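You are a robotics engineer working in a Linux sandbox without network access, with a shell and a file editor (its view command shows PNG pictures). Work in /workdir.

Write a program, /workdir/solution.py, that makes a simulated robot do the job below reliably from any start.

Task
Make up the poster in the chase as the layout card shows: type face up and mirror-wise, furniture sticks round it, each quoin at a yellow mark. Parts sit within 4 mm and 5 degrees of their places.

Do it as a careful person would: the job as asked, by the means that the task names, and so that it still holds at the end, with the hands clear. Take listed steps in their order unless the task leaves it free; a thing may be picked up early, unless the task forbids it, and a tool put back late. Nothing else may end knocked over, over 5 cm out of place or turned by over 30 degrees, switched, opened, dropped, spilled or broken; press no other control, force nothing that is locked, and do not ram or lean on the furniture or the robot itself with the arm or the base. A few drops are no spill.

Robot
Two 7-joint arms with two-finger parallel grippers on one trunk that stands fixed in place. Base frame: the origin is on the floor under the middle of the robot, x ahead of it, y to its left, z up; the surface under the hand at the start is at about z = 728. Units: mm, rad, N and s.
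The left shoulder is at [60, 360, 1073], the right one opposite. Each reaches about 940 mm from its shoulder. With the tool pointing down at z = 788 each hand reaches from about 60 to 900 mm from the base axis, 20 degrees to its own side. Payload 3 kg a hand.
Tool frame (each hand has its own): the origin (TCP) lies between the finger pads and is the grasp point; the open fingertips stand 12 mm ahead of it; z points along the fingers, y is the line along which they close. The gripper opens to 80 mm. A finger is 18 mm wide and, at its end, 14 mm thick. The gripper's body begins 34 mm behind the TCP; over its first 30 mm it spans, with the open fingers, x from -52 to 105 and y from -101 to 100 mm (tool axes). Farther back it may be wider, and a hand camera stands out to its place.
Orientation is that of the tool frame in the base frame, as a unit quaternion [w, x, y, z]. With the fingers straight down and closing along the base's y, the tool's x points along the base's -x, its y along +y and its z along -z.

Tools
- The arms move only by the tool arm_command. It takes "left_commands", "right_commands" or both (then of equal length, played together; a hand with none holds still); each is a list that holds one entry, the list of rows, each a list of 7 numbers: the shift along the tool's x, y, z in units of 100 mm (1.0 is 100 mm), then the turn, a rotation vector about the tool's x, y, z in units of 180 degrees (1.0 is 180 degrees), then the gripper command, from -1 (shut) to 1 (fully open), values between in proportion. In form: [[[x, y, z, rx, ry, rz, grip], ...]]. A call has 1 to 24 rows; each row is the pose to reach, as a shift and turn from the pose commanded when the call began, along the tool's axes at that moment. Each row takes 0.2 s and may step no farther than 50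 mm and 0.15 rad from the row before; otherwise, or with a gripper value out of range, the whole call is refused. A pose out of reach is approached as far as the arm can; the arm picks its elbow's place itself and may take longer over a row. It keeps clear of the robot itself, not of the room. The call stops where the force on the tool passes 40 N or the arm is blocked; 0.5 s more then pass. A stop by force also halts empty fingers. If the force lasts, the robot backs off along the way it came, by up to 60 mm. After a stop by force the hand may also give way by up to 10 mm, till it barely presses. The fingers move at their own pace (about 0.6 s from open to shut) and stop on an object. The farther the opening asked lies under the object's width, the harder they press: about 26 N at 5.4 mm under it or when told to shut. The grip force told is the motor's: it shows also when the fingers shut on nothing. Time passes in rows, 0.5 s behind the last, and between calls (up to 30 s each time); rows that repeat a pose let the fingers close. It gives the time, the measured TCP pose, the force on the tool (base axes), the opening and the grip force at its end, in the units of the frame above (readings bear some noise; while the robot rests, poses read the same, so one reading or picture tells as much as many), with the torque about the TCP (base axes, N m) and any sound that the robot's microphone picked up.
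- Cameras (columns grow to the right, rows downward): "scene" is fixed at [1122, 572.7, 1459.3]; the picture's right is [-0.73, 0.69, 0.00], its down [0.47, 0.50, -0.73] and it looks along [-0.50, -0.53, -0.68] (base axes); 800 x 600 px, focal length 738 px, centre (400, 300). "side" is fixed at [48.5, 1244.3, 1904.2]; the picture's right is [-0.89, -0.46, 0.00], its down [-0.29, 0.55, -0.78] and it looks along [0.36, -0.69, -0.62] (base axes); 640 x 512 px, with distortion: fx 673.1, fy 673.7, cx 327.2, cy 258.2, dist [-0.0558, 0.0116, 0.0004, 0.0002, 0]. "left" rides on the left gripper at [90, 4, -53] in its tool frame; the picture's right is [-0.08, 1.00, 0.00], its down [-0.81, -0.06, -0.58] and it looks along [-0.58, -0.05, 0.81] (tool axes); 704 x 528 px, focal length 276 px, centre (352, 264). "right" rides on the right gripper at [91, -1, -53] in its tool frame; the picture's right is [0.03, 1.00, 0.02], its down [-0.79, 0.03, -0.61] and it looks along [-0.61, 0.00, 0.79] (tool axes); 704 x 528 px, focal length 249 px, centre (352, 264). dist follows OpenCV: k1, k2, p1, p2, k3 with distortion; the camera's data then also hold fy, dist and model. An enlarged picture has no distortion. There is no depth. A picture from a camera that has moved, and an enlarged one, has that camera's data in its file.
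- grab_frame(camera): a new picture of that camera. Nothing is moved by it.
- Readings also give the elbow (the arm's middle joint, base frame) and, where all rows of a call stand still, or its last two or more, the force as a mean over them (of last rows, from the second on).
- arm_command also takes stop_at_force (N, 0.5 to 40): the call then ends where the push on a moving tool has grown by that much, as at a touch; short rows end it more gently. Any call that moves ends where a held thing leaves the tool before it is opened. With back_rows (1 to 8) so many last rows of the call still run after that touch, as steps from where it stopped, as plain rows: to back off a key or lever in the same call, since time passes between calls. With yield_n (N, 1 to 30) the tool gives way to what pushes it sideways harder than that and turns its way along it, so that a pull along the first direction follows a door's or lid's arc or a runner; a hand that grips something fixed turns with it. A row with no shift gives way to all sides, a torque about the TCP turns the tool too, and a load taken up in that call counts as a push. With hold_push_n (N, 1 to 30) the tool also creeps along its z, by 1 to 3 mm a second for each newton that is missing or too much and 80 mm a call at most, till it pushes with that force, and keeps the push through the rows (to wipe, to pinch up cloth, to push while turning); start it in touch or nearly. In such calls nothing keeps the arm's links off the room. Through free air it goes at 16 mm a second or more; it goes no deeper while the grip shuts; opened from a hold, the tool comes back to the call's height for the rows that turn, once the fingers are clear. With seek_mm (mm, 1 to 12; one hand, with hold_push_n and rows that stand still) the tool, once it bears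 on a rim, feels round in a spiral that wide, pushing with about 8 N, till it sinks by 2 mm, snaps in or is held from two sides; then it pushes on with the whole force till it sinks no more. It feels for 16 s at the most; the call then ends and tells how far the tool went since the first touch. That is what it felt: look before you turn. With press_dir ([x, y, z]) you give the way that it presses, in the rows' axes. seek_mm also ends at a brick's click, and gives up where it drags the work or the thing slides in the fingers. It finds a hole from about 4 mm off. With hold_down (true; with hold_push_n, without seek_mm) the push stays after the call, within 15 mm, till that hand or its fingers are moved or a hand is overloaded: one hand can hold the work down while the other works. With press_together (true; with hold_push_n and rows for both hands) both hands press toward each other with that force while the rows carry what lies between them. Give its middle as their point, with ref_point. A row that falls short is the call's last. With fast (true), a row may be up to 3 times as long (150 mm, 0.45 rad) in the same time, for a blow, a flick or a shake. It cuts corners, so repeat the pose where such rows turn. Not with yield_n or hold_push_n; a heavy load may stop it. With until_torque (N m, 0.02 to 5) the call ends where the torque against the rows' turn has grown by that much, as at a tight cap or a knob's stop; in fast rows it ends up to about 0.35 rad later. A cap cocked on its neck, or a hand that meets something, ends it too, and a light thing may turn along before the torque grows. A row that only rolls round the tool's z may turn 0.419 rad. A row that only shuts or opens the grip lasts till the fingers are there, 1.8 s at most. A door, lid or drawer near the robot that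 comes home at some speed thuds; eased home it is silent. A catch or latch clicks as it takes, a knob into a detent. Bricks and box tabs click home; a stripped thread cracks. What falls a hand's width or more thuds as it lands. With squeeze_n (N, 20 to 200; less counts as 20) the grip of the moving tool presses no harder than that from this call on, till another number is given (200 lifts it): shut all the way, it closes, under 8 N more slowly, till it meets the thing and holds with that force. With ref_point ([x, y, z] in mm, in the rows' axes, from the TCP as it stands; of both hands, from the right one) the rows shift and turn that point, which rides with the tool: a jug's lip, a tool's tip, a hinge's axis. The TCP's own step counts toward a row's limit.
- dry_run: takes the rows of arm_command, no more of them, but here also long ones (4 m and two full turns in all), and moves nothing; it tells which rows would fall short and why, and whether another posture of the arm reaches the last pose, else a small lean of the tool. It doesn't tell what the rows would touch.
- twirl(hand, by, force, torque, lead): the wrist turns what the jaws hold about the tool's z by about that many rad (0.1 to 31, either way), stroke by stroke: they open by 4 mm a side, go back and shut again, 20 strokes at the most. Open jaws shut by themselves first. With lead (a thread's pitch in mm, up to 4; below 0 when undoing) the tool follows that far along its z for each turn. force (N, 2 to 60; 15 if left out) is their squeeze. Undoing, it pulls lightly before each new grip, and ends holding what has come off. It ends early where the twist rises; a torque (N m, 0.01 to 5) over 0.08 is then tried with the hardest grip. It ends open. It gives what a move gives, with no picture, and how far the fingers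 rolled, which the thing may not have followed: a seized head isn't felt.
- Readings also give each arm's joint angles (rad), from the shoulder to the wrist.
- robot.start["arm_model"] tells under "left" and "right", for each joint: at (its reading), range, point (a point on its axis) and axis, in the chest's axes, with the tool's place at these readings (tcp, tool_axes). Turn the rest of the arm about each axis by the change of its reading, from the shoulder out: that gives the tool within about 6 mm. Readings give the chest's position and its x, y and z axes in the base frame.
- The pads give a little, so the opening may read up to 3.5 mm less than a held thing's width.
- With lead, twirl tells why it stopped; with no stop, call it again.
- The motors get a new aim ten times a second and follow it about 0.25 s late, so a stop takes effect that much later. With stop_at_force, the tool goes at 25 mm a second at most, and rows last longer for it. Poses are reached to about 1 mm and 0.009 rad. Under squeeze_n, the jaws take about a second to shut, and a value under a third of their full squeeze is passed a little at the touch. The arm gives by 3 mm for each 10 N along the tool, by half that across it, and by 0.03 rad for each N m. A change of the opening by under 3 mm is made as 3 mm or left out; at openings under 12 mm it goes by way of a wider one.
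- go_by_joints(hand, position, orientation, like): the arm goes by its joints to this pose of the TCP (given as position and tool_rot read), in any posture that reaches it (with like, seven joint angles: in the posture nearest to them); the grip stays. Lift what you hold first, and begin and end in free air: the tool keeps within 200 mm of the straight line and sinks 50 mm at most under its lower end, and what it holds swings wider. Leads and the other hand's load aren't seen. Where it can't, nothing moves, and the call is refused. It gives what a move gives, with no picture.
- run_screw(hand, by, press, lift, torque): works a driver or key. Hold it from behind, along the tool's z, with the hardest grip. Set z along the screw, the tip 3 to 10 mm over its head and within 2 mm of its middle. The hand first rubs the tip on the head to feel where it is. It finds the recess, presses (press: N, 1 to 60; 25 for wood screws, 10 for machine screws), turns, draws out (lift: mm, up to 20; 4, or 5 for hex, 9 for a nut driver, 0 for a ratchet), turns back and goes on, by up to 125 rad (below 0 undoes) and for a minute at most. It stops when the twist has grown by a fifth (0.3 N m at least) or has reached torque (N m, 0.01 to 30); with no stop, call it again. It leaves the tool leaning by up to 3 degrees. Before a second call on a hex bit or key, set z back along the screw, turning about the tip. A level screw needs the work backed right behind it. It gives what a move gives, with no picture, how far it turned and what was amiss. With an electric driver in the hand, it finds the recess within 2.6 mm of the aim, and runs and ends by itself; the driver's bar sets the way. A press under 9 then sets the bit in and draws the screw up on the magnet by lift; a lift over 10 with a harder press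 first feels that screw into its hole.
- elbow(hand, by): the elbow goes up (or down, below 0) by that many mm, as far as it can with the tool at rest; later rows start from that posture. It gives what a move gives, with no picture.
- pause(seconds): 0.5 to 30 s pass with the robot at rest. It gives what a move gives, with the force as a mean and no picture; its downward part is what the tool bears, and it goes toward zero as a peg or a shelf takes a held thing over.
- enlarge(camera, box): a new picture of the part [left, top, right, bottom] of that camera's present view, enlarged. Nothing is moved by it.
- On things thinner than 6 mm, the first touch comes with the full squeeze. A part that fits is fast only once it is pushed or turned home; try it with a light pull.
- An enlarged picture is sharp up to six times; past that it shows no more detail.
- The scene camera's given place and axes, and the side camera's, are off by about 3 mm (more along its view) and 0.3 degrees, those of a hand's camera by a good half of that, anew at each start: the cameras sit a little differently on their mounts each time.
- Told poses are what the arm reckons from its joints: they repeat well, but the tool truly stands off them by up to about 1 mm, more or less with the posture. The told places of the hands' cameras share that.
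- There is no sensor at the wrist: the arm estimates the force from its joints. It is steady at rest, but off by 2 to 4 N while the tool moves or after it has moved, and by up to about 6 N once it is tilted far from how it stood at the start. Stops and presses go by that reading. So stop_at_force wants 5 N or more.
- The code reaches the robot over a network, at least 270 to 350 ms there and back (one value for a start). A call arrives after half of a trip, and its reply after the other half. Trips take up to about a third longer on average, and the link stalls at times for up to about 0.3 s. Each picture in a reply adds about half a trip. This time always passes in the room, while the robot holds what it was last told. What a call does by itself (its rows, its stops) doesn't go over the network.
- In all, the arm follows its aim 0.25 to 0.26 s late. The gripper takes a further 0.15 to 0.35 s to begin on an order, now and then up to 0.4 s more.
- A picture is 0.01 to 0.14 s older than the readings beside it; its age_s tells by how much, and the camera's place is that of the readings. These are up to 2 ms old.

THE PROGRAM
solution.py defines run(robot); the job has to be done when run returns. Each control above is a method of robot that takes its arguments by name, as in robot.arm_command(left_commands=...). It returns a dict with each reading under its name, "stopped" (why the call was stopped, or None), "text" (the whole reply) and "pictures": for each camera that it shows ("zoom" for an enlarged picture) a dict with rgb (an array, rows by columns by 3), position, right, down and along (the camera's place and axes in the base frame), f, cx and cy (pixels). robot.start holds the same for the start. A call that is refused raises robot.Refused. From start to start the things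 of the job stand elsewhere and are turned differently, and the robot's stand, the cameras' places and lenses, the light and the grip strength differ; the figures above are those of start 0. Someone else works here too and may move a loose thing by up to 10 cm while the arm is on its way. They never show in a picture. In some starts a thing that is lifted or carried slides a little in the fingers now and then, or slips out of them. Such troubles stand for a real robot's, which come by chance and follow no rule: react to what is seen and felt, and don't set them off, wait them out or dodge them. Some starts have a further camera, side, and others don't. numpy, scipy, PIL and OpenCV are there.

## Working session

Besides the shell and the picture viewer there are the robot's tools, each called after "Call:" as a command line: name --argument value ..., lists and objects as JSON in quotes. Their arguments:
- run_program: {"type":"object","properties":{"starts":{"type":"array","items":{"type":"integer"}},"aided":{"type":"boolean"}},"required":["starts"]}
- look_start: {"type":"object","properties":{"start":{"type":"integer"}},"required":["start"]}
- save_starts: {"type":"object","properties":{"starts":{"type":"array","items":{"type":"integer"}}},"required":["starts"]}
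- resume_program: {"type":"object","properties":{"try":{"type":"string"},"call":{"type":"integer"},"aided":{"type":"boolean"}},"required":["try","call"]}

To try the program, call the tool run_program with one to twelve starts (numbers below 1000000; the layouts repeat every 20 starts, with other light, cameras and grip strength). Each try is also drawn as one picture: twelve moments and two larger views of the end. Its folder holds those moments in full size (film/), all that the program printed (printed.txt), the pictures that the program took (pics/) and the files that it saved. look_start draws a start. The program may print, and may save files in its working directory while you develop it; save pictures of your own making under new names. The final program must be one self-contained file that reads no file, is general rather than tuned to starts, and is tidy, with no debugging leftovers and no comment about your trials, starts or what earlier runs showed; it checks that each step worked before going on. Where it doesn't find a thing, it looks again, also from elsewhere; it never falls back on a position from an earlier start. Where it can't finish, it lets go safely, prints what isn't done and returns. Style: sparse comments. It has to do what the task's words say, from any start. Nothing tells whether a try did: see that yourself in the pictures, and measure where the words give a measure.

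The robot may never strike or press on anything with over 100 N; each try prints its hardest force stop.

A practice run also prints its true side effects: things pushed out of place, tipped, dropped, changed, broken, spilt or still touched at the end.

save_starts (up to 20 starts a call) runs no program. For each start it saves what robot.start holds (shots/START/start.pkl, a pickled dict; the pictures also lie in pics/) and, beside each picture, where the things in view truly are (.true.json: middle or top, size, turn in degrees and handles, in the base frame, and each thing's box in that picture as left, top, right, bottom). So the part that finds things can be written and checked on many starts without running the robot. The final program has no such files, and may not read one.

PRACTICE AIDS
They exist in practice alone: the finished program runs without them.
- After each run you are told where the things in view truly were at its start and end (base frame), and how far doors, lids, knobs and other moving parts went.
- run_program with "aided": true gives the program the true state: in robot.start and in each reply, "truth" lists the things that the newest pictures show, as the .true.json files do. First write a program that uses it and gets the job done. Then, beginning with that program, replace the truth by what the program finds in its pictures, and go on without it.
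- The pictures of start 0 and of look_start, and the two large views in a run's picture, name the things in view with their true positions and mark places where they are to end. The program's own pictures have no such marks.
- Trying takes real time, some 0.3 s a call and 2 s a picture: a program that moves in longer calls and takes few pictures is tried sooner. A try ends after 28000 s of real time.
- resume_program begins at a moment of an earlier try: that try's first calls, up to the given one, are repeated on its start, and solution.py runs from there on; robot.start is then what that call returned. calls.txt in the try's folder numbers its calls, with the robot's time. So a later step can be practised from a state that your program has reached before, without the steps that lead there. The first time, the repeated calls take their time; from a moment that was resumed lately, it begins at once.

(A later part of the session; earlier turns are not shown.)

```bash
cd /workdir && cp solution.py tmp/solution_037.py && sed -n 520,1000p solution.py
```

```text
    shifts = pitch * np.dstack([*np.meshgrid(np.arange(n) - n // 2, n // 2 - np.arange(n)), np.zeros((n, n))])
    found = []
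    for _ in range(count):
        peak = np.unravel_index(best.argmax(), best.shape)
        turn = turns[which[peak]]
        found.append((best[peak] / 8000, Pose(middle + shifts[peak], turn)))
        best[(np.abs((shifts - shifts[peak]) @ turn) < 0.4 * shape.size + 1).all(-1)] = 0
    return found


def yellow_spots(view):
    r, g, b = cv2.split(cv2.blur(view.rgb, (3, 3)).astype(np.float32))
    yellow = (g - b > 0.2 * g + 12) & (g > 0.68 * r) & (r > 0.8 * g)
    _, _, stats, centres = cv2.connectedComponentsWithStats(yellow.astype(np.uint8))
    return centres[(stats[:, 4] > 40) & (stats[:, 4] > 0.45 * stats[:, 2] * stats[:, 3])]


def find_marked(shape, marks, view, level, tilt):
    """Finds a thing that stands at about this level by its two yellow marks; gives its support and pose."""
    spots, levels, freedom = yellow_spots(view), level + np.arange(-21, 22, 3), (20, 20, 10, tilt, tilt, 0.5)
    first, second = (np.array([view.on_level(spots, z + mark[2]) for z in levels]) for mark in marks)
    between = second[:, None] - first[:, :, None]
    misfit = np.abs(norm(between) - norm(marks[1] - marks[0]))
    found = [(0, None)]
    for i, j in np.argwhere(misfit.min(0) < 6):
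        k = misfit[:, i, j].argmin()
        turn = rot_z(np.arctan2(*between[k, i, j, 1::-1]) - np.arctan2(*(marks[1] - marks[0])[1::-1]))
        pose = fit(shape, Pose(first[k, i] - turn @ marks[0], turn), [view], freedom, (6, 4, 2.5, 1.5))
        found.append((support(shape, pose, [view], slack=1.2) * view.open_to(pose(shape.points)).mean() ** 0.5, pose))
    return max(found, key=lambda pair: pair[0])


def locate(chase, view):
    """The chase as this view alone shows it. Starting from the marks keeps the fit off the bed's rim."""
    shifts = [view.on_level(spot, mark[2] + lift) - mark
              for spot in yellow_spots(view) for mark in chase(MARKS) for lift in range(-12, 13, 2)]
    guesses = [fit(CHASE, chase.moved(shift), [view], (20, 20, 20, 0.005, 0.005, 0.5), (5, 4, 3, 2, 1.5))
               for shift in [np.zeros(3)] + shifts if norm(shift) < 35]
    return max(guesses, key=lambda pose: support(CHASE, pose, [view]))


def calibrate(chase, close, far, floor):
    """Fits the chase, known by touch to lie at height `floor`, together with the camera's error on its mount."""
    start, state, views = Pose([*chase.p[:2], floor], chase.R), np.zeros(12), close + far
    spread = np.array([20, 20, 0.2, 0.002, 0.002, 0.5, 1.7, 1.7, 2.2, 0.003, 0.003, 0.003])
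    told, unused = [view.camera for view in views], np.zeros((3, 3))
    rows = spread * np.block([[np.eye(3), unused, -view.camera.R, unused] for view in close])
    off = np.concatenate([locate(start, view)(MIDDLE) - start(MIDDLE) for view in close])
    normal, pull = np.eye(12) + 4 * rows.T @ rows, 4 * rows.T @ off
    for reach in (3, 3, 2, 2, 1.5, 1.5, 1.5):
        state = state + np.linalg.solve(normal, pull)
        shift, turn, offset, swing = np.split(state * spread, 4)
        chase, correction = start.moved(shift, turn), Pose(offset, rot(swing))
        normal, pull = np.eye(12), -state
        for view, camera in zip(views, told):
            view.camera = camera @ correction
            points, ways, off, weight = edge_terms(CHASE, chase, view, reach)
            rows = spread * np.c_[ways, np.cross(points - chase.p, ways), -ways @ view.camera.R,
                                  -np.cross(points - view.camera.p, ways) @ view.camera.R]
            # The arm's own error shifts each view a little; that shift is solved out.
            coupling = rows.T * weight @ ways @ np.linalg.inv(ways.T * weight @ ways + np.eye(3) / 0.2 ** 2)
            reduced = (rows.T - coupling @ ways.T) * weight
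            normal, pull = normal + reduced @ rows, pull + reduced @ off
    return chase, correction


def read_card(card, view):
    """The sorts of both lines from left to right as the card draws them, or None where it can't be read."""
    lines, left = [[], []], list(GLYPHS)
    for n, line in enumerate(lines):
        while left and sum(GLYPHS[name][0] for name in line) < MEASURE:
            scores = []
            for name in left:
                drawn = Shape(name, np.ones(3), [], [(Pose(), CARD_SCALE * polygon) for polygon in glyph(name)])
                pose = card @ DRAWING @ Pose(CARD_SCALE * sort_slot(name, n, line).place.p * [1, 1, 0])
                pose = fit(drawn, pose, [view], (3, 3, 3, 0.002, 0.002, 0.002), (4, 3, 2, 1))
                scores.append(support(drawn, pose, [view], slack=0.7))
            if max(scores) < 0.6:
                return None
            line.append(left.pop(np.argmax(scores)))
    return lines if all(sum(GLYPHS[name][0] for name in line) == MEASURE for line in lines) else None


# ---------------------------------------------------------------- the arms

DOWN = np.diag([-1.0, 1.0, -1.0])
UPPER_ARM, FOREARM, WRIST_OFFSET, WRIST_TO_TCP = 326.6, 392.8, 88.0, 207.0
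TIP, FINGER_WIDE, FINGER_THICK = 12.2, 18.0, 14.5


def finger_boxes(opening):
    y = opening / 2
    tips = [Box.between([-FINGER_WIDE / 2, s * y, -7], [FINGER_WIDE / 2, s * (y + FINGER_THICK), TIP])
            for s in (-1, 1)]
    shanks = [Box(Pose([0, s * (y + 15), -16], rot(s * 0.52 * X)), [10.5, 5, 13]) for s in (-1, 1)]
    roots = [Box.between([-11, s * (y + 3), -42], [11, s * (y + 27), -26]) for s in (-1, 1)]
    return tips + shanks + roots


PALM = [Box.between([-24, -104, -125], [24, 104, -34]), Box.between([-55, -20, -90], [-24, 20, -38])]
HAND = PALM + [Box.between([-33, -104, -125], [33, 104, -60]), Box.between([30, -26, -100], [122, 26, -40]),
               Box.between([-65, -95, -290], [65, 95, -110])]


def tool_pose(position, yaw, lean=(0, 0, 0)):
    return Pose(position, rot(lean) @ rot_z(yaw) @ DOWN)


def yaw_and_lean(tool):
    lean = turn_between(-Z, tool.R[:, 2])
    return Pose(R=rot(-lean) @ tool.R @ DOWN).yaw, lean


class Setback(Exception):
    """A step did not come out as planned."""


class Arm:
    def __init__(self, robot, name):
        self.robot, self.name, self.side = robot, name, 1 if name == "left" else -1
        self.shoulder = np.array([60, 360 * self.side, 1073])
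        self.home = tool_pose([620, 490 * self.side, 1000], 0)
        self.read(robot.start)
        self.aim, self.readings, self.opening, self.cramped = self.pose, 1, 80, False
        picture = robot.start["pictures"][name]
        self.mount, self.correction, self.grey = self.pose.inv() @ camera_pose(picture), Pose(), np.ones(3)
        self.f, self.extent = picture["f"], np.array(picture["rgb"].shape[1::-1])
        self.load, self.hold, self.span, self.trail = None, None, 0, []

    def read(self, reply):
        turn = Rotation.from_quat(np.roll(reply[self.name + "_tool_rot"], -1))
        self.pose = Pose(reply[self.name + "_position"], turn.as_matrix())
        self.width, self.joints = reply[self.name + "_grip_width"], reply[self.name + "_joint angles"]

    def posture(self, tool):
        """With the elbow up: the stretch to the wrist, the last joint's turn from mid-range, and the wrist's bend."""
        x, y, z = tool.R.T
        flange, elbow = tool.p - WRIST_TO_TCP * z - self.shoulder, np.zeros(3)
        for _ in range(3):
            out = unit(flange - elbow - (flange - elbow) @ z * z)
            wrist = flange - WRIST_OFFSET * out
            stretch, along = norm(wrist), unit(wrist)
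            foot = (stretch ** 2 + UPPER_ARM ** 2 - FOREARM ** 2) / (2 * stretch)
            elbow = foot * along + np.sqrt(max(UPPER_ARM ** 2 - foot ** 2, 0)) * unit(Z - along[2] * along)
        roll = wrap(np.arctan2(-out @ y, -out @ x) + self.side * np.pi / 4)
        return stretch, roll, (flange - elbow) @ unit(flange - flange @ z * z) / FOREARM

    def reaches(self, tool):
        stretch, roll, bend = self.posture(tool)
        return 190 < stretch < 708 and abs(roll) < 2.72 and bend > 0.35 and self.side * tool.p[1] > -230

    def line(self, start, end, step, turn_step=0.13):
        """Poses along a straight way, turning the way round that the wrist allows."""
        (yaw, lean), (last_yaw, last_lean) = yaw_and_lean(start), yaw_and_lean(end)
        before, after = (self.posture(tool)[1] + np.arctan2(*(tool.p - self.shoulder)[1::-1])
                         for tool in (start, end))
        turn = after - before + wrap(last_yaw - yaw - after + before)
        count = 1 + int(max(norm(end.p - start.p) / step, (abs(turn) + norm(last_lean - lean)) / turn_step))
        return [tool_pose(start.p + k * (end.p - start.p), yaw + k * turn, lean + k * (last_lean - lean))
                for k in np.arange(1, count + 1) / count]

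    def play(self, poses, **options):
        """Runs the poses as rows; gives the reason if the robot stopped early."""
        for first in range(0, len(poses), 24):
            batch = poses[first:first + 24]
            steps = [self.aim.inv() @ pose for pose in batch]
            rows = [np.r_[step.p / 100, rotvec(step.R) / np.pi, self.opening / 40 - 1].tolist() for step in steps]
            reply = self.robot.arm_command(**{self.name + "_commands": [rows]}, **options)
            self.read(reply)
            # Rows count from the robot's own aim, which is not told: it is estimated from the readings.
            miss, twist = self.pose.p - batch[-1].p, rotvec(self.pose.R @ batch[-1].R.T)
            astray = norm(miss) > 2 or norm(twist) > 0.02
            self.readings = 0 if reply["stopped"] else 1 if astray else min(self.readings + 1, 5)
            self.aim = batch[-1].moved(miss / max(self.readings, 1), twist / max(self.readings, 1))
            if reply["stopped"] or norm(miss) > 12 or norm(twist) > 0.1:
                self.cramped = not reply["stopped"]
                return reply["stopped"] or "the arm fell short"
            if astray and poses[first + 24:]:
                return self.play(self.line(self.aim, batch[-1], 10) + poses[first + 24:], **options)
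        return None

    def move(self, *targets, step=45, **options):
        legs = zip([self.aim, *targets], targets)
        poses = [pose for start, end in legs for pose in self.line(start, end, step)]
        self.trail = [self.aim] + poses
        return self.play(poses + poses[-1:] if step > 10 else poses, **options)

    def go(self, *targets, step=45, **options):
        stopped = self.move(*targets, step=step, **options)
        if stopped or self.load and not self.holds():
            raise Setback(stopped or "the part slipped")

    def wound_up(self):
        return abs(self.joints[0]) > 2.0 or self.joints[1] < -0.45

    def unwind(self):
        """Goes home by the joints, which brings the elbow back over the shoulder."""
        self.cramped, like = False, [-0.23, 0.15, 0.0, 2.06, 0.0, 0.93, -0.23]
        self.read(self.robot.go_by_joints(hand=self.name, position=self.home.p.tolist(),
                                          orientation=[0.0, 0.0, 1.0, 0.0], like=like))
        self.aim, self.readings = self.pose, 0

    def rebase(self):
        """Counts the next move from where the tool stands: going on the same way, friction keeps its offset."""
        self.aim = self.pose

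    def feel(self, target, step=1.8):
        """Creeps to the target; true if something was met on the way."""
        stopped = self.move(target, step=step, stop_at_force=8)
        if self.load and not self.holds():
            raise Setback("the part slipped")
        return bool(stopped)

    def holds(self):
        return self.width > self.span - 4

    def grip(self, opening):
        self.opening = float(np.clip(opening, 0, 80))
        self.play([self.aim] * 3)

    def clasp(self, width):
        self.span = width
        self.grip(width - 6)
        return -3.5 < self.width - width < 2

    def unload(self):
        self.load.leads, self.load = [tool @ self.hold for tool in [self.pose] + self.trail], None

    def boxes(self, tool, opening, margin):
        return ([box.grown(margin).at(tool) for box in finger_boxes(opening)]
                + [box.grown(3).at(tool) for box in HAND])

    def look(self, points):
        """A picture of as much of the points' surroundings as the hand's camera sees."""
        local = (self.pose @ self.mount).inv()(points)
        pixels = self.extent / 2 + self.f * local[:, :2] / np.maximum(local[:, 2:], 5)
        low, high = np.clip(pixels.min(0), 0, self.extent - 120), np.clip(pixels.max(0), 120, self.extent)
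        box = [int(edge) for edge in (*low, *np.maximum(high, low + 120))]
        picture = self.robot.enlarge(camera=self.name, box=box)["pictures"]["zoom"]
        screens = [box.grown(1).at(self.pose) for box in finger_boxes(self.width) + PALM]
        return View(picture["rgb"], camera_pose(picture) @ self.correction, picture["f"],
                    [picture["cx"] - 0.5, picture["cy"] - 0.5], screens, self.grey)


def camera_pose(picture):
    axes = np.transpose([picture["right"], picture["down"], picture["along"]])
    return Pose(picture["position"], rot(rotvec(axes)))


# ---------------------------------------------------------------- what lies on the bench

NEAR = (3, 3, 0.6, 0.003, 0.003, 0.1)
CLOSE_REACH, FAR_REACH = (1.8, 1.2, 0.8, 0.8), (4, 3, 2, 1.2, 0.8, 0.8)


class Part:
    def __init__(self, kind):
        self.shape, self.pose, self.stuck = SHAPES[kind], None, 0
        self.leads, self.failed, self.shoves, self.spots = [], [], [], []

    @property
    def box(self):
        return self.shape.box.at(self.pose)

    def lose(self):
        self.pose, self.leads = None, [self.pose]

    def resisted(self, shift):
        return any(norm(start - self.pose.p) < 3 and way @ unit(shift) > 0.9 for start, way in self.shoves)

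    def twin_of(self, goal):
        """The one of the goal's symmetric twins that is turned most like this part."""
        return min(self.shape.twins(goal), key=lambda twin: norm(rotvec(twin.R @ self.pose.R.T)))

    def off(self, goal):
        return norm((self.pose.p - goal.p)[:2]), abs(rotvec(self.twin_of(goal).R @ self.pose.R.T)[2])


class Bench:
    def __init__(self):
        self.chase, self.card, self.ground, self.table = None, None, None, 728.0
        self.parts = [Part(kind) for kind in STOCK]

    def known(self, *but):
        return [part for part in self.parts if part.pose and part not in but]

    def floors(self):
        table = Box.between([0, -1500, self.table - 100], [2000, 1500, self.table])
        return [table] + ([BED.at(self.chase)] if self.chase else [])

    def fixtures(self):
        things = (CHASE, self.chase), (CARD, self.card)
        return [box.at(pose) for shape, pose in things if pose for box in shape.screens]

    def standing(self, *but):
        return self.fixtures() + [part.box for part in self.known(*but)]

    def obstacles(self, *but):
        card = [CARD.screens[0].grown(4).at(self.card)] if self.card else []
        return self.floors() + card + self.standing(*but)

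    def screens(self, *but):
        return self.fixtures() + [box.at(part.pose) for part in self.known(*but) for box in part.shape.screens]

    def screens_round(self, box, *but):
        return [other.grown(-0.5) for other in self.screens(*but)
                if norm(other.pose.p - box.pose.p) < norm(other.half) + norm(box.half) + 30]

    def exposure(self, shape, pose, views, screens):
        """Which of the points seen on a part's top are warm, and the largest share of the top in one view."""
        up = np.abs(pose.R[2]).argmax()
        points = np.array(list(itertools.product((-0.4, -0.2, 0, 0.2, 0.4), repeat=2)))
        points = pose(np.insert(points, up, 0.5 * np.sign(pose.R[2, up]), 1) * shape.size)
        seen = [view.warm(points)[view.open_to(points, screens)] for view in views]
        return np.concatenate(seen), max(map(len, seen)) / len(points)

    def belief(self, shape, pose, views, screens):
        warm, share = self.exposure(shape, pose, views, screens)
        if share < 0.4 or (shape.long and warm.mean() < 0.7):
            return 0.0
        signs = quoin_signs(pose, views, screens) if shape.kind == "quoin" else 0
        return support(shape, pose, views, screens) + signs

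    def chase_in(self, views, screens=()):
        screens = [*screens, *(part.box for part in self.known())]
        chase = fit(CHASE, self.chase, views, (1, 1, 0.7, 0.001, 0.001, 0.005), screens=screens)
        return chase if support(CHASE, chase, views, screens) > 0.45 else None

    def refit_chase(self, view, screens=()):
        """Shifts the chase, and all in it, to where this hand sees it in its present posture."""
        chase = self.chase_in([view], screens)
        if chase:
            for part in self.known():
                part.pose = chase @ self.chase.inv() @ part.pose if self.in_chase(part.pose) else part.pose
            self.chase = chase
        return bool(chase)

    def align(self, views):
        """Makes the views agree with each other on the chase; false if none shows it where it was."""
        seen = [self.chase_in([view]) for view in views]
        for view, chase in zip(views, seen):
            view.camera = self.chase @ chase.inv() @ view.camera if chase else view.camera
        return any(seen)

    def in_chase(self, pose):
        x, y, _ = self.chase.inv()(pose.p)
        return 0 < x < INNER_X and 0 < y < INNER_Y

    def settled(self, shape, pose):
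        """The nearest pose that lies flat on the table or the bed."""
        axis, level = np.abs(pose.R[2]).argmax(), self.chase.p[2] if self.in_chase(pose) else self.table
        return pose.moved((level + shape.size[axis] / 2 - pose.p[2]) * Z,
                          turn_between(pose.R[:, axis] * np.sign(pose.R[2, axis]), Z))

    def lies_flat(self, part):
        flat = part.shape.box.at(self.settled(part.shape, part.pose))
        return np.abs(flat.corners() - part.box.corners())[:, 2].max() < 2.5

    def stands(self, part):
        return self.lies_flat(part) and part.shape.uprightness(part.pose.R[2]) > 0.9

    def refresh(self, views, centre, radius, doubted=None):
        """Measures anew the parts round `centre` that the views show well; those not there count as lost."""
        for part in self.known():
            shape = part.shape
            if (norm(part.pose.p - centre) > radius + shape.size[0] / 2
                    or self.exposure(shape, part.pose, views, self.screens_round(part.box, part))[1] < 0.7):
                continue
            start = self.settled(shape, part.pose) if self.lies_flat(part) else part.pose
            part.lose()
            rated = [self.rate(shape, start, views, NEAR, reaches) for reaches in (CLOSE_REACH, FAR_REACH)]
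            guesses = [(pose, FAR_REACH) for pose in shape.lookalikes(start) if self.has_room(shape, pose)]
            if max(entry[0] for entry in rated) < 0.82:
                guesses += [(start.moved(rot_z(start.yaw + k * np.pi / 4) @ X * off), CLOSE_REACH)
                            for k in range(8) for off in ((3, 5.5, 8) if part is doubted else (3,))]
            rated += [self.rate(shape, pose, views, NEAR, reaches, -0.04) for pose, reaches in guesses]
            rated = [(belief - 0.03 * max(self.overlap(shape, pose) - 1, 0), shape, pose) for belief, _, pose in rated]
            self.adopt([part], rated, 0.68 if part is doubted else 0.55, 4)

    def rate(self, shape, pose, views, freedom, reaches=FAR_REACH, bonus=0.0):
        screens = self.screens_round(shape.box.at(pose))
        pose = fit(shape, pose, views, freedom, reaches, screens)
        return self.belief(shape, pose, views, screens) + bonus, shape, pose

    def adopt(self, parts, rated, least, overlap=2.0):
        """Gives the lost ones among the parts the best rated poses for which there is room."""
        for belief, shape, pose in sorted(rated, key=lambda entry: -entry[0]):
            lost = [part for part in parts if part.shape is shape and not part.pose]
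            if lost and belief > least and self.has_room(shape, pose, overlap):
                lost[0].pose = pose

    def overlap(self, shape, pose):
        return -clearance([shape.box.at(pose)], self.floors() + self.standing())

    def has_room(self, shape, pose, overlap=2.0):
        return self.overlap(shape, pose) < overlap

    def sightings(self, shape, up, views):
        """Rated poses, anywhere in the views, that lie flat on the table or the bed with direction `up` on top."""
        guesses = []
        for view in views:
            for score, pose in search(shape, up, view, view.on_level(view.extent / 2, self.table + 2), 260, 8):
                level = self.chase.p[2] if self.in_chase(pose) else self.table
                pose.p = view.on_level(view.project(pose.p), level + np.abs(up) @ shape.size / 2)
                if score > 0.6 and self.has_room(shape, pose, 4):
                    guesses.append((score, pose))
        return [self.rate(shape, pose.moved(turn=half * Z), views, FLAT)
                for _, pose in sorted(guesses, key=lambda entry: -entry[0])[:12] for half in (0, np.pi)]

    def scan(self, views):
        """Looks for the lost parts that stand face up. The rule comes last: any long edge left over resembles it."""
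        for kinds, least in ((set(SHAPES) - {"rule"}, 0.62), ({"rule"}, 0.5)):
            shapes = dict.fromkeys(part.shape for part in self.parts if not part.pose and part.shape.kind in kinds)
            rated = [entry for shape in shapes for entry in self.sightings(shape, Z, views)]
            self.adopt(self.parts, [(belief, shape, self.settled(shape, pose)) for belief, shape, pose in rated], least)

    def suspects(self, shape, views):
        rated = [entry for up in attitudes(shape, 1, 1) for entry in self.sightings(shape, up, views)]
        return [pose for belief, _, pose in sorted(rated, key=lambda entry: -entry[0])[:8] if belief > 0.45]

    def scan_tumbled(self, part, lead, views):
        """Rates poses near the lead, any way up, also tilted or on top of other things; adopts a clear match."""
        def weigh(pose):
            # Lying flat is likelier than lying tilted, and a bare side is more easily matched than the face.
            bonus = 0.07 * shape.uprightness(pose.R[2]) - 0.06
            free = self.rate(shape, pose, views, FREE, (5, 4, 4, 3, 2, 1.5, 1, 0.8), bonus)
            flat = self.rate(shape, self.settled(shape, free[2]), views, FLAT, CLOSE_REACH, bonus + 0.06)
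            return [entry for entry in (free, flat) if self.has_room(*entry[1:], 2.5)]

        shape, centre = part.shape, lead.p
        screens, rated = self.screens_round(Box(Pose(centre), [130] * 3)), weigh(lead)
        for ups, seen_by, radius in ((attitudes(shape, 1, 1), views, 130), (attitudes(shape, 2, 3), views[:1], 60),
                                     (attitudes(shape, 2, 3), views[1:], 60)):
            guesses = []
            for up, view, level in itertools.product(ups, seen_by, (3, 24)):
                for score, pose in search(shape, up, view, np.r_[centre[:2], self.table + level], radius, 4):
                    right_colour = shape.kind == "quoin" or self.exposure(shape, pose, [view], ())[0].any()
                    if right_colour and self.has_room(shape, pose, 9):
                        guesses.append((score, pose, view))
            for _, pose, view in sorted(guesses, key=lambda entry: -entry[0])[:30]:
                along = [pose.moved(unit(view.camera.p - pose.p) * lift) for lift in range(-12, 13, 3)]
                rated += weigh(max(along, key=lambda guess: support(shape, guess, views, screens, slack=1.5)))
            for (_, _, pose), turn in itertools.product(sorted(rated, key=lambda entry: -entry[0])[:2], QUARTER_TURNS):
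                if np.abs(np.abs(turn) @ shape.size - shape.size).max() < 9:
                    rated += weigh(pose @ Pose(R=turn))
            self.adopt([part], rated, 0.76, 2.5)
            if part.pose:
                break
        return rated


QUARTER_TURNS = Rotation.create_group("O").as_matrix()


def attitudes(shape, extent, most):
    """Directions in a part that may point up: those to lattice points with at most `most` coordinates off zero."""
    ups = []
    for point in itertools.product(range(-extent, extent + 1), repeat=3):
        up = unit(np.array(point) * [0.3 if shape.long else 1, 1, 1])
        fresh = all(other @ turn @ up < 0.995 for other in ups for turn in shape.symmetries)
        if fresh and 0 < np.count_nonzero(point) <= most and np.abs(up) @ shape.size < 70:
            ups.append(up)
    return ups


# ---------------------------------------------------------------- planning

LAST_RESORT = 300


class Grasp:
    """The tool's pose in a part's frame: as it closes, and once the pads have squared the part."""

    def __init__(self, cost, width, tool, skew):
        self.cost, self.width, self.tool = cost, width, tool
        self.approach = tool @ Pose(R=rot(skew * X))

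    def resembles(self, other):
        return norm(self.tool.p - other.tool.p) < 5 and np.trace(self.approach.R @ other.approach.R.T) > 2.9
```

```bash
cd /workdir && cat tmp/fin.py && python3 tmp/fin.py 037
```

```text
import sys,glob,json
exec(open('solution.py').read())
from PIL import Image, ImageDraw
S=forme([['T','N','I','R','P'],['star','E','L','A','S']])
tiles=[]
for d in sorted(glob.glob('runs/'+sys.argv[1]+'_*')):
    fs=sorted(glob.glob(d+'/pics/*_zoom.png'))[-3:]
    views=[]
    for f in fs:
        j=json.load(open(f[:-4]+'.json')); rgb=np.array(Image.open(f).convert('RGB'))
        cam=camera_pose(j)
        mount=Pose([90,0,-53],rot(rotvec(np.transpose([[0,1,0],[-.8,0,-.6],[-.6,0,.8]]))))
        tool=cam@mount.inv()
        views.append(View(rgb,cam,j['f'],[j['cx']-.5,j['cy']-.5],[b.grown(4).at(tool) for b in finger_boxes(80)]))
    sc,ch0=max((find_marked(CHASE,MARKS,v,734,.01) for v in views),key=lambda p:p[0])
    out=[]
    for s in S[-2:]:
        rs=[]
        for v in views:
            ch=fit(CHASE,ch0,[v],(5,5,5,.01,.01,.05),FAR_REACH)
            p0=ch@s.place
            if v.open_to(p0(s.shape.points)).mean()<.97: continue
            p=fit(s.shape,p0,[v],(5,5,.3,.002,.002,.2),FAR_REACH); l=ch.inv()@p
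            rs.append((*(l.p-s.place.p)[:2],57.3*wrap(l.yaw-s.place.yaw),nut_seen(p,[v],[]))); best=v,ch
        out.append(s.name+' '+' '.join('(%.1f,%.1f %.1fdeg n%d)'%r for r in rs))
    print(d[9:],'%.2f'%sc,*out,sep=' | ')
    v,ch=best
    k=1.8; xs,ys=np.meshgrid(np.arange(-22,214,1/k),np.arange(164,-22,-1/k))
    im=Image.fromarray(sample(v.rgb,v.project(ch(np.dstack([xs,ys,np.full_like(xs,16)])))))
    ImageDraw.Draw(im).text((3,2),d[9:],fill=(255,255,0)); tiles.append(im)
w,h=tiles[0].size; n=len(tiles); M=Image.new('RGB',(4*w,-(-n//4)*h))
for i,t in enumerate(tiles): M.paste(t,(i%4*w,i//4*h))
M.save('tmp/fin_%s.png'%sys.argv[1])
start10525 | 0.86 | foot quoin (-0.6,-0.4 0.4deg n1) (-0.8,0.2 0.2deg n1) (-1.1,0.0 0.2deg n1) | right quoin (0.7,-0.2 -0.5deg n1) (0.1,0.2 -0.1deg n1)
start11626 | 0.91 | foot quoin (-0.2,0.7 0.6deg n1) (0.1,0.8 0.4deg n1) (0.2,1.0 0.8deg n1) | right quoin (-1.1,-0.1 0.4deg n1) (-0.1,0.2 0.5deg n1)
start12727 | 0.85 | foot quoin (-0.3,0.8 0.2deg n1) (0.0,1.1 0.2deg n1) (0.0,1.0 0.4deg n1) | right quoin (-0.2,0.6 -0.8deg n1) (0.5,0.8 -0.7deg n1)
start13828 | 0.82 | foot quoin (-0.5,-0.2 0.2deg n1) (-1.0,-0.0 -0.2deg n1) (-1.1,-0.1 0.0deg n1) | right quoin (0.6,0.1 -0.4deg n1) (-0.2,-0.0 0.1deg n1)
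start14929 | 0.83 | foot quoin (-0.4,1.1 -0.3deg n1) (-0.5,1.1 -0.1deg n1) (-0.9,0.9 0.1deg n1) | right quoin (-0.0,0.3 -0.9deg n1) (-1.1,0.3 -1.0deg n1)
start20030 | 0.78 | foot quoin (-0.1,1.1 0.1deg n1) (-0.3,1.3 0.0deg n1) (-0.1,1.3 0.2deg n1) | right quoin (-0.3,-0.0 -0.3deg n1) (-1.2,0.2 0.3deg n1)
start21131 | 0.84 | foot quoin (0.4,0.2 -0.2deg n1) (0.2,0.5 -0.2deg n1) (-0.2,0.3 0.0deg n1) | right quoin (-0.1,0.2 -0.5deg n1) (-0.9,0.4 -0.5deg n1)
start5020 | 0.84 | foot quoin (0.2,0.7 -0.2deg n1) (-0.1,1.1 -0.1deg n1) (-0.2,1.0 -0.2deg n1) | right quoin (0.2,0.8 0.2deg n1) (-0.4,1.1 0.1deg n1)
start6121 | 0.80 | foot quoin (-0.4,-0.0 0.2deg n1) (-0.8,0.4 0.2deg n1) (-0.7,0.3 0.5deg n1) | right quoin (0.0,0.2 -0.3deg n1) (-0.8,0.6 0.0deg n1)
start7222 | 0.79 | foot quoin (-1.1,0.3 0.1deg n1) (-0.8,0.7 -0.0deg n1) (-0.9,0.4 0.1deg n1) | right quoin (-1.3,-0.1 -0.1deg n1) (-0.4,-0.3 -0.2deg n1)
start8323 | 0.82 | foot quoin (-0.7,0.3 -0.5deg n1) (-0.9,0.7 -0.5deg n1) (-1.1,0.6 -0.6deg n1) | right quoin (-0.3,0.4 -0.4deg n1) (-0.9,0.7 -0.1deg n1)
start9424 | 0.87 | foot quoin (0.3,0.2 0.6deg n1) (0.2,0.7 0.6deg n1) (-0.4,0.5 0.6deg n1) | right quoin (0.6,-0.0 -0.0deg n1) (-0.5,0.3 -0.1deg n1)
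```

```bash
cd /workdir && sed -n 1000,1400p solution.py
```

```text
@functools.cache
def pinches(shape, across, top, top_sign):
    size, along, found = shape.size, 3 - across - top, []
    z, long = -top_sign * np.eye(3)[top], size[along] == MEASURE
    offsets = [offset for offset in ((0, 20, -20, 38, -38, 55, -55) if long else (0, 3, -3, 8, -8, 15, -15))
               if abs(offset) < size[along] / 2 - 3]
    depths = (9, 7.5, 6.3, 13) if size[top] > 20 else (9, 7, 4.5)
    for sign, offset, depth, lean, skew in itertools.product(
            (1, -1), offsets, depths, (0, 0.2, -0.2, 0.42, -0.42, 0.7, 0.87), (0, 0.26, -0.26)):
        y = sign * np.eye(3)[across]
        pad = Pose(offset * np.eye(3)[along] + z * (depth - size[top] / 2), np.c_[np.cross(y, z), y, z])
        out_of_sight = size[along] / 2 - pad.p @ pad.R[:, 0] > 85
        cost = (abs(offset) * (0.12 if long else 0.5) + 0.87 * max(9 - depth, 0) ** 1.3 + 0.2 * max(depth - 9, 0)
                + 25 * abs(lean) + 80 * abs(skew) + 2 * out_of_sight)
        if depth - abs(skew) * size[across] / 2 > 3.6:
            found.append(Grasp(cost, size[across], pad @ Pose(R=rot(lean * Y)) @ Pose(-TIP * Z), skew))
    return found + (corner_pinches(z) if shape.kind == "quoin" and across == 0 else [])


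def on_corner(lean):
    """The tool's place as seen from the lowest corner of its fingertips."""
    return Pose([np.sign(lean) * FINGER_WIDE / 2, 0, -TIP])


def corner_pinches(down):
    """For a quoin in its channel, where only a corner of each fingertip gets at its ends."""
    found, height = [], np.abs(down) @ QUOIN_SIZE
    for y, lean, span, aside in itertools.product((X, -X), (0.7, 0.55, 0.42, -0.42), (13, 12, 10.5), (0, 0.8, -0.8)):
        bite = span * abs(np.sin(2 * lean)) / 2
        corner = Pose([aside - np.sign(lean) * span * np.cos(2 * lean) / 2, 0, bite - height / 2], rot(lean * Y))
        tool = Pose(R=np.c_[np.cross(y, down), y, down]) @ corner @ on_corner(lean)
        found.append(Grasp(LAST_RESORT + 140 * (7 - bite) + abs(aside), QUOIN_SIZE[0], tool, 0))
    return found


def grasps(part):
    """Ways to pinch the part from above, the plainest first; those that failed on it come later."""
    up, found = part.pose.R[2], []
    for across, top in itertools.permutations(range(3), 2):
        if part.shape.size[across] < 60 and abs(up[top]) > 0.55:
            found += [(grasp.cost + 25 * sum(map(grasp.resembles, part.failed)), grasp)
                      for grasp in pinches(part.shape, across, top, np.sign(up[top]))]
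    return sorted(found, key=lambda entry: entry[0])


def opening_for(arm, part, grasp, obstacles, margin=1.2):
    """The opening at which the hand gets to this grasp untouched, or None."""
    tool = part.pose @ grasp.approach
    if arm.reaches(tool):
        for opening in (grasp.width + 10, grasp.width + 5):
            boxes = arm.boxes(tool, opening, margin) + arm.boxes(tool, grasp.width, margin / 2)[:2]
            if standoff(boxes, obstacles, -tool.R[:, 2]) < 0:
                return opening
    return None


def entry_for(shape, goal, standing, wanted=2):
    """The pose beside the goal at which a part goes down most clear of its neighbours, and that clearance."""
    steps = np.arange(-5, 5.1, 0.25)
    shifts = np.array(list(itertools.product(steps, steps, [0]))) @ rot_z(goal.yaw).T
    box = shape.box.at(goal)
    near = [other for other in standing if clearance([box], [other]) < 10]
    if not near:
        return goal, 10.0
    gaps = clearance([box], near, shifts)
    best = np.argmax(np.minimum(gaps, wanted) - 0.1 * norm(shifts))
    return goal.moved(shifts[best]), gaps[best]


def release_height(arm, tool, width, entry, goal, obstacles, margin=1.0):
    """How far over the goal a part must be let go, for the fingers to stay above its neighbours."""
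    boxes = arm.boxes(entry @ tool, width, margin) + arm.boxes(goal @ tool, width + 4, margin)
    return max(standoff(boxes, obstacles), 0.3)


def dipped(arm, tool, width, goal, obstacles):
    """The goal tilted so that a stick held at one end is let go with the other on the bed."""
    offset = tool(TIP * Z)[0]
    if abs(offset) < 30:
        return goal
    slope = release_height(arm, tool, width, goal, goal, obstacles) / (abs(offset) + (MEASURE - FINGER_WIDE) / 2)
    rise = np.sign(offset) * slope * goal.R[:, 0]
    tilted = goal.moved(-FURNITURE_HIGH / 2 * rise, np.cross(rise, Z))
    far_end = release_height(arm, tool, width, tilted, tilted, obstacles) - slope * MEASURE / 2
    return tilted if far_end > -1 else goal


def shortfall(bench, slot):
    """How far toward the foot a part must be set down from its slot, for the hand to stay off the card."""
    goal, card = (bench.chase @ slot.packed).moved(10 * Z), [CARD.screens[0].at(bench.card)]
    tools = [goal @ grasp.tool for across in (0, 1) if slot.shape.size[across] < 60
             for grasp in pinches(slot.shape, across, 2, 1) if not grasp.cost]
    return max(min(standoff([box.grown(7).at(tool) for box in HAND], card, -bench.chase.R @ Y) for tool in tools), 0)


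def plan_setting(bench, arms, part, goal):
    """The cheapest (cost, arm, grasp, goal) that takes the part straight to its place, or None."""
    obstacles, best = bench.obstacles(part), None
    shift = entry_for(part.shape, goal, bench.standing(part))[0].p - goal.p
    for cost, grasp in grasps(part):
        if cost > min(best[0] if best else 24, 24):
            break
        for arm, twin in itertools.product(arms, part.shape.twins(goal)):
            tool = twin @ grasp.tool
            opening = tool.R[2, 2] < -0.95 and arm.reaches(tool) and opening_for(arm, part, grasp, obstacles)
            if opening:
                rest = dipped(arm, grasp.tool, grasp.width, twin, obstacles)
                heights = [release_height(arm, grasp.tool, grasp.width, rest.moved(shift), rest, obstacles, margin)
                           for margin in (1.0, 1.8, 2.8)]
                # A narrow stick that falls far may bounce onto its side.
                bounce = 1.2 * max(heights[0] - 7.7, 0) * (part.shape.kind == "narrow")
                total = (cost + np.mean(heights) + bounce + 0.01 * norm(part.pose.p - arm.shoulder)
                         + 0.4 * (grasp.width + 10 - opening))
                if heights[0] < 18 and (not best or total < best[0]):
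                    best = total, arm, grasp, twin
    return best


def resting(bench, shape, up, spot=(500, 0), yaw=0):
    return Pose([*spot, bench.table + np.abs(up) @ shape.size / 2], rot_z(yaw) @ with_on_top(up))


def attitude_for(bench, arm, shape, tool, width):
    """The best (cost, up) for laying down a part so held. It may be let go tilted, to settle by itself."""
    options = []
    for face, tilt in itertools.product([*np.eye(3), *-np.eye(3)], (0, 0.15, 0.3, 0.42)):
        up = rot(tilt * unit(np.cross(tool.R[:, 2], face))) @ face
        if abs(face @ tool.R[:, 1]) < 0.3 and up @ tool.R[:, 2] < -0.55 and np.abs(face) @ shape.size <= BODY:
            options.append((300 * (1 - shape.uprightness(face)) + 60 * tilt, up))
    for cost, up in sorted(options, key=lambda option: option[0]):
        if standoff(arm.boxes(resting(bench, shape, up) @ tool, width, 1), bench.floors()[:1]) < 0:
            return cost, up
    return np.inf, -tool.R[:, 2]


def free_spots(bench, part, near):
    """Places on the table that are clear of all other things, the handiest first."""
    spots = np.array([(x, y, 0) for x in range(420, 780, 20) for y in range(-460, 461, 20)
                      if cv2.pointPolygonTest(bench.ground, (x, y), True) > 15], float)
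    room = clearance([Box(Pose((bench.table + 10) * Z), [1, 1, 40])], bench.standing(part), spots)
    cost = norm((spots - near)[:, :2]) + 0.5 * norm(spots - [520, 0, 0]) - 4 * np.minimum(room, 80)
    cost += sum(200 * (norm(spots[:, :2] - used) < 50) for used in part.spots)
    return [spots[k, :2] for k in np.argsort(cost) if room[k] > 24]


def righting_grasps(bench, arm, part):
    """The grasps with which a toppled part can be laid down again a quarter turn nearer to face up."""
    limit = 300 * (0.5 - part.shape.uprightness(part.pose.R[2]))
    return [grasp for _, grasp in grasps(part)
            if limit > 0 and attitude_for(bench, arm, part.shape, grasp.tool, grasp.width)[0] < limit]


def spot_for(bench, arms, arm, part, tool, width, up, near):
    """Where to lay down the part so held: with room all round, and if possible where it is easy to take up again."""
    def handy(pose, hands):
        laid.pose = bench.settled(part.shape, pose)
        onward = (opening_for(other, laid, grasp, widened) for grasp in righting for other in arms)
        return all(any(other.reaches(hand) for other in arms) for hand in hands) and (not righting or any(onward))

    obstacles, spots, laid = bench.obstacles(part)[1:], free_spots(bench, part, near.p), Part(part.shape.kind)
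    laid.pose = bench.settled(part.shape, resting(bench, part.shape, up))
    righting, widened = righting_grasps(bench, arm, laid), bench.floors()[:1] + [box.grown(5) for box in obstacles]
    for room, spot in itertools.product((24, 10, 6), spots):
        poses = [resting(bench, part.shape, up, spot, yaw) for yaw in np.arange(12) * np.pi / 6]
        for pose in sorted(poses, key=lambda pose: -np.trace(pose.R @ near.R.T)):
            box = part.shape.box.at(pose)
            if (arm.reaches(pose @ tool) and standoff([box.grown(room)], obstacles) < 0
                    and all(cv2.pointPolygonTest(bench.ground, corner[:2], True) > -10 for corner in box.corners())):
                again = [tool_pose(pose.p + 12 * Z, yaw_and_lean(pose @ tool)[0] + half) for half in (0, np.pi)]
                if (all(standoff(arm.boxes(hand, width + 10, 3), obstacles) < 0 for hand in [pose @ tool] + again)
                        and (room < 10 or handy(pose, again))):
                    return pose
    return None


def plan_aside(bench, arms, part):
    """An (arm, grasp) that brings the part onto free ground, turned as near face up as one move can."""
    obstacles, options = bench.obstacles(part), []
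    for cost, grasp in grasps(part):
        if len(options) > 5 and cost > sorted(option[0] for option in options)[5]:
            break
        able = [arm for arm in arms if opening_for(arm, part, grasp, obstacles)]
        if able:
            more, up = attitude_for(bench, able[0], part.shape, grasp.tool, grasp.width)
            options += [(cost + more + 0.01 * norm(part.pose.p - arm.shoulder), arm, grasp, up)
                        for arm in able if more < np.inf]
    for _, arm, grasp, up in sorted(options, key=lambda option: option[0])[:6]:
        if spot_for(bench, arms, arm, part, grasp.tool, grasp.width, up, part.pose):
            return arm, grasp
    return None


def plan_handover(bench, arms, part):
    """For a stick on its side: (giver, grasp, pose in the air, taker, grasp) that gives it a quarter roll."""
    def at_end(grasp):
        return grasp.tool.p @ grasp.tool.R[:, 0] > 50 and abs(grasp.tool.R[0, 0]) > 0.999

    obstacles, spots = bench.obstacles(part), free_spots(bench, part, part.pose.p)
    seconds = [grasp for sign in (1, -1) if part.shape.uprightness(sign * Z) > 0
               for grasp in pinches(part.shape, 1, 2, sign) if at_end(grasp) and grasp.cost < 7]
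    for (_, first), (giver, taker) in itertools.product(grasps(part), (arms, arms[::-1])):
        if not at_end(first) or abs(first.tool.R[2, 2]) > 0.1 or not opening_for(giver, part, first, obstacles):
            continue
        fitting = [second for second in seconds if second.tool.R[:, 0] @ first.tool.R[:, 0] < 0]
        for spot, second, yaw in itertools.product(spots + [(480, 0)], fitting, np.arange(8) * np.pi / 4):
            up = -unit(first.tool.R[:, 2] + second.tool.R[:, 2])
            pose = Pose([*spot, bench.table + 90], rot_z(yaw) @ with_on_top(up))
            gives, takes = pose @ first.tool, pose @ second.tool
            if (giver.side * (gives(-WRIST_TO_TCP * Z) - takes(-WRIST_TO_TCP * Z))[1] > 270 and giver.reaches(gives)
                    and taker.reaches(takes) and taker.reaches(takes @ Pose(-100 * Z))
                    and standoff(giver.boxes(gives, 40, 3) + taker.boxes(takes, 80, 3), obstacles) < -5):
                return giver, first, pose, taker, second
    return None


def heading(box):
    return np.arctan2(*max(box.pose.R.T * box.half[:, None], key=lambda axis: norm(axis[:2]))[1::-1])


def plan_push(bench, arms, part, shift):
    """A (goal, arm, path, press) with which the shut fingers push the part by `shift`; they lean into narrow gaps."""
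    obstacles, way, body = bench.obstacles(part), unit(shift), part.shape.blocks[0].at(part.pose)
    face = body.pose(body.half * min([*np.eye(3), *-np.eye(3)], key=lambda normal: way @ body.pose.R @ normal))
    bottom, top = face[2] + np.array([-1, 1]) / np.abs(body.pose.R[2] / body.half).max()
    levels = sorted(max(top - depth, bottom + 2.5) for depth in (12, 8, 4.5, 2.5))
    leans = (0, -0.35, 0.35, -0.7, 0.7)
    for level, lean, offset, quarter, arm in itertools.product(levels, leans, (0, 7, -7), (2, 0, 1, 3), arms):
        yaw = np.arctan2(way[1], way[0]) + quarter * np.pi / 2
        first = tool_pose(part.pose.p + offset * np.cross(Z, way), yaw, lean * rot_z(yaw) @ Y)
        first = first.moved((level - arm.boxes(first, 0, 0)[0].corners()[:, 2].min()) * Z)
        touch = first.moved(-way * standoff(arm.boxes(first, 0, 0)[:2], [part.box], -way))
        first, last = touch.moved(-1.5 * way), touch.moved(shift)
        if (arm.reaches(first) and arm.reaches(last)
                and standoff(arm.boxes(first, 0, 0.8) + arm.boxes(last.moved(-2.5 * way), 0, 0.8), obstacles) < 0):
            return part.pose.moved(shift), arm, [first, last, last, last.moved(-4 * way)], 0
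    return None


def plan_draw(bench, arms, part, shift):
    """Like plan_push, but the fingertips draw the part by its top, as far as friction lets them."""
    obstacles, options = bench.obstacles(part), []
    leans = (0.25, -0.25) if part.shape.kind == "quoin" and bench.in_chase(part.pose) else (0,)
    for arm, quarter, offset, lean in itertools.product(arms, range(4), (0, 3, -3, 6, -6, 9, -9, 11, -11), leans):
        yaw = heading(part.box) + quarter * np.pi / 2
        first = tool_pose(part.pose.p + rot_z(yaw) @ X * offset, yaw, lean * rot_z(yaw) @ Y) @ on_corner(lean)
        first = first.moved(standoff(arm.boxes(first, 0, 0)[:2], [part.box]) * Z)
        last = first.moved(shift + unit(shift))
        if arm.reaches(first) and arm.reaches(last):
            blocked = standoff(arm.boxes(first, 0, 0.8) + arm.boxes(last, 0, 0.8), obstacles)
            cost = abs(offset) + 4 * max(blocked, -2) - 2 * (quarter % 2) + 0.01 * norm(first.p - arm.shoulder)
            options += [(cost, part.pose.moved(shift), arm, [first, first, last, last], 3.2)] * int(blocked < 2)
    return min(options, key=lambda option: option[0])[1:] if options else None


def plan_freeing(bench, arms, part):
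    """The shortest push, or else draw, that gives the fingers room at the part; or a push off what it leans on."""
    obstacles, moved, options = bench.obstacles(part), Part(part.shape.kind), []
    plain = [grasp for cost, grasp in grasps(part) if cost < 9 or cost > LAST_RESORT]
    downhill = Z if bench.lies_flat(part) else part.pose.R @ bench.settled(part.shape, part.pose).R[2]
    for distance, eighth in itertools.product((10, 18, 29, 38, 52, 70, 95), (0, 4, 2, 6, 1, 3, 5, 7)):
        shift = rot_z(heading(part.box) + eighth * np.pi / 4) @ X * distance
        way = np.outer(np.linspace(0.1, 1, 10), shift + max(-downhill @ shift, 0) * Z)
        moved.pose = part.pose.moved(way[-1] - 3 * unit(shift))
        if part.resisted(shift) or clearance([part.box], obstacles, way).min() < -1.5:
            continue
        if any(opening_for(arm, moved, grasp, obstacles) for arm in arms for grasp in plain):
            if eighth % 2 == 0 and (plan := plan_push(bench, arms, part, shift)):
                return plan
            options.append((0, plan_draw, shift))
        elif eighth % 2 == 0 and downhill @ unit(shift) > 0.08:
            options.append((1, plan_push, shift))
    plans = (plan(bench, arms, part, shift) for _, plan, shift in sorted(options, key=lambda option: option[0]))
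    return next(filter(None, plans), None)


# ---------------------------------------------------------------- the job

IN_HAND, ASKEW = (3, 0.4, 3, 0.01, 0.2, 0.015), (3, 3, 3, 0.1, 0.2, 0.05)
NEARLY = (14, 0.3)


def square(centre, half_x, half_y=None):
    return centre + np.c_[rectangle(0, 0, 2 * half_x, 2 * (half_y or half_x)), np.zeros(4)]


class Compositor:
    def __init__(self, robot):
        self.arms = [Arm(robot, "left"), Arm(robot, "right")]
        self.bench, self.slots = Bench(), []
        self.tries, self.in_doubt = collections.Counter(), False

    # -- getting about

    def cruising_height(self, arm, poses):
        obstacles, heights = self.bench.obstacles(), []
        for tool in poses:
            boxes = arm.boxes(tool, max(arm.opening, arm.width), 7)
            if arm.load:
                boxes.append(arm.load.shape.box.grown(7).at((tool @ arm.hold).moved(-4 * Z)))
            lowest = min(box.corners()[:, 2].min() for box in boxes)
            heights.append(tool.p[2] + max(standoff(boxes, obstacles), self.bench.table + 25 - lowest))
        return max(heights)

    def travel(self, arm, target):
        """Up, across and down, as low as is clear, bending toward the robot where the card is in the way."""
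        for other in self.arms:
            if other is not arm and not other.load and target is not arm.home:
                self.park(other)
        start, routes = arm.aim, []
        straight = arm.line(start, target, 30)
        for bend in (0, 50, 100, 170):
            middle = straight[len(straight) // 2].moved(-bend * X)
            poses = [start, *arm.line(start, middle, 20), *arm.line(middle, target, 20)]
            height = self.cruising_height(arm, poses)
            routes.append((max(height, min(start.p[2], target.p[2])) + 0.15 * bend, height, middle))
        _, height, middle = min(routes, key=lambda route: route[0])
        raised = [pose.moved(max(height - pose.p[2], 0) * Z) for pose in (start, middle, target)]
        arm.go(*raised, target, step=22 if arm.load else 45)

    def park(self, arm):
        if norm(arm.aim.p - arm.home.p) > 20:
            self.travel(arm, arm.home)
        if arm.wound_up():
            arm.unwind()

    def overlook(self, arm, eye, yaw, tip, points):
        """A picture of the points from `eye`, with the camera tipped down by `tip`; None if out of reach."""
        tool = tool_pose((0, 0, 0), yaw, rot_z(yaw) @ Y * tip)
        tool = tool.moved(eye - tool(arm.mount.p))
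        if not arm.reaches(tool) or self.cruising_height(arm, [tool]) > tool.p[2]:
            return None
        arm.opening = 80
        self.travel(arm, tool)
        return arm.look(points)

    def look_round(self, centre, radius, height=200):
        """Pictures of the surroundings of `centre` from three sides."""
        centre, views = np.r_[centre[:2], self.bench.table + 10], []
        arm = min(self.arms, key=lambda arm: norm(centre - arm.shoulder) + 0.3 * norm(centre - arm.aim.p))
        for x, y in ((-30, 100), (-110, 0), (-30, -100)):
            eyes = ((centre + [x - back, y * arm.side, height], 0.25 - back / 400) for back in (0, 50, 100, 160))
            looks = (self.overlook(arm, eye, 0, tip, square(centre, radius)) for eye, tip in eyes)
            views += itertools.islice(filter(None, looks), 1)
        if not views:
            raise Setback("no hand can look there")
        if norm(centre - self.bench.chase(MIDDLE)) < 150 and not self.bench.align(views):
            self.find_chase(views)
        return views

    # -- the first look round

    def sweep(self, arm, shift=0):
        """Pictures that cover this arm's half of the bench."""
        table, views = self.bench.table, []
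        for far, y in ((0, 390), (1, 390), (1, 120), (0, 120)):
            y = arm.side * (y + shift)
            eye, middle = [(480, 610)[far] - abs(shift), y, table + 350], [(470, 740)[far], y, table]
            views.append(self.overlook(arm, eye, 0, (0.45, 0.1)[far], square(middle, 170, 240)))
        return [view for view in views if view]

    def find_chase(self, views):
        found = [find_marked(CHASE, MARKS, view, self.bench.table + BED_HIGH, 0.002) for view in views]
        score, pose = max(found, key=lambda pair: pair[0])
        if score > 0.55:
            self.bench.chase, self.bench.table = pose, pose.p[2] - BED_HIGH

    def study_card(self, arm):
        bench = self.bench
        for x, y in ((570, 0), (570, 130), (570, -130), (500, 0), (640, 60), (640, -60)):
            eye = np.array([x, bench.card.p[1] if bench.card else y, bench.table + 310])
            view = self.overlook(arm, eye, 0, -0.45, square([x + 300, y, bench.table], 3000))
            score, pose = find_marked(CARD, CARD_MARKS, view, bench.table, 0.01)
            if score > 0.55:
                view = arm.look(pose(CARD.points))
                bench.card = fit(CARD, pose, [view], (2, 2, 2, 0.005, 0.005, 0.01))
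                lines = read_card(bench.card, view)
                if lines:
                    self.slots = forme(lines)
                    return
        raise Setback("the layout card could not be read")

    def calibrate(self, arm, views):
        """Sees the chase from three sides and touches its bed, to learn how the camera sits on this hand."""
        bench = self.bench
        middle, close = bench.chase(MIDDLE), []
        for turn in (0, 1.4, 2.8):
            yaw = bench.chase.yaw + np.pi / 2 - arm.side * turn
            eye = middle + rot_z(yaw) @ [-75, 0, 165]
            close.append(self.overlook(arm, eye, yaw, 0.1, BED.grown(12).at(bench.chase).corners()))
        close = [view for view in close if view]
        if not close:
            raise Setback(f"the {arm.name} hand can't look at the chase")
        touch = tool_pose(middle + TIP * Z, bench.chase.yaw + np.pi / 2 - arm.side * np.pi / 2)
        arm.opening = 40
        self.travel(arm, touch.moved(24 * Z))
        if not arm.feel(touch.moved(-22 * Z), 0.4):
            raise Setback("the bed of the chase was not felt")
        floor = arm.pose.p[2] - TIP
        arm.go(arm.aim.moved(40 * Z))
        chase, correction = calibrate(bench.chase, close, views, floor)
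```

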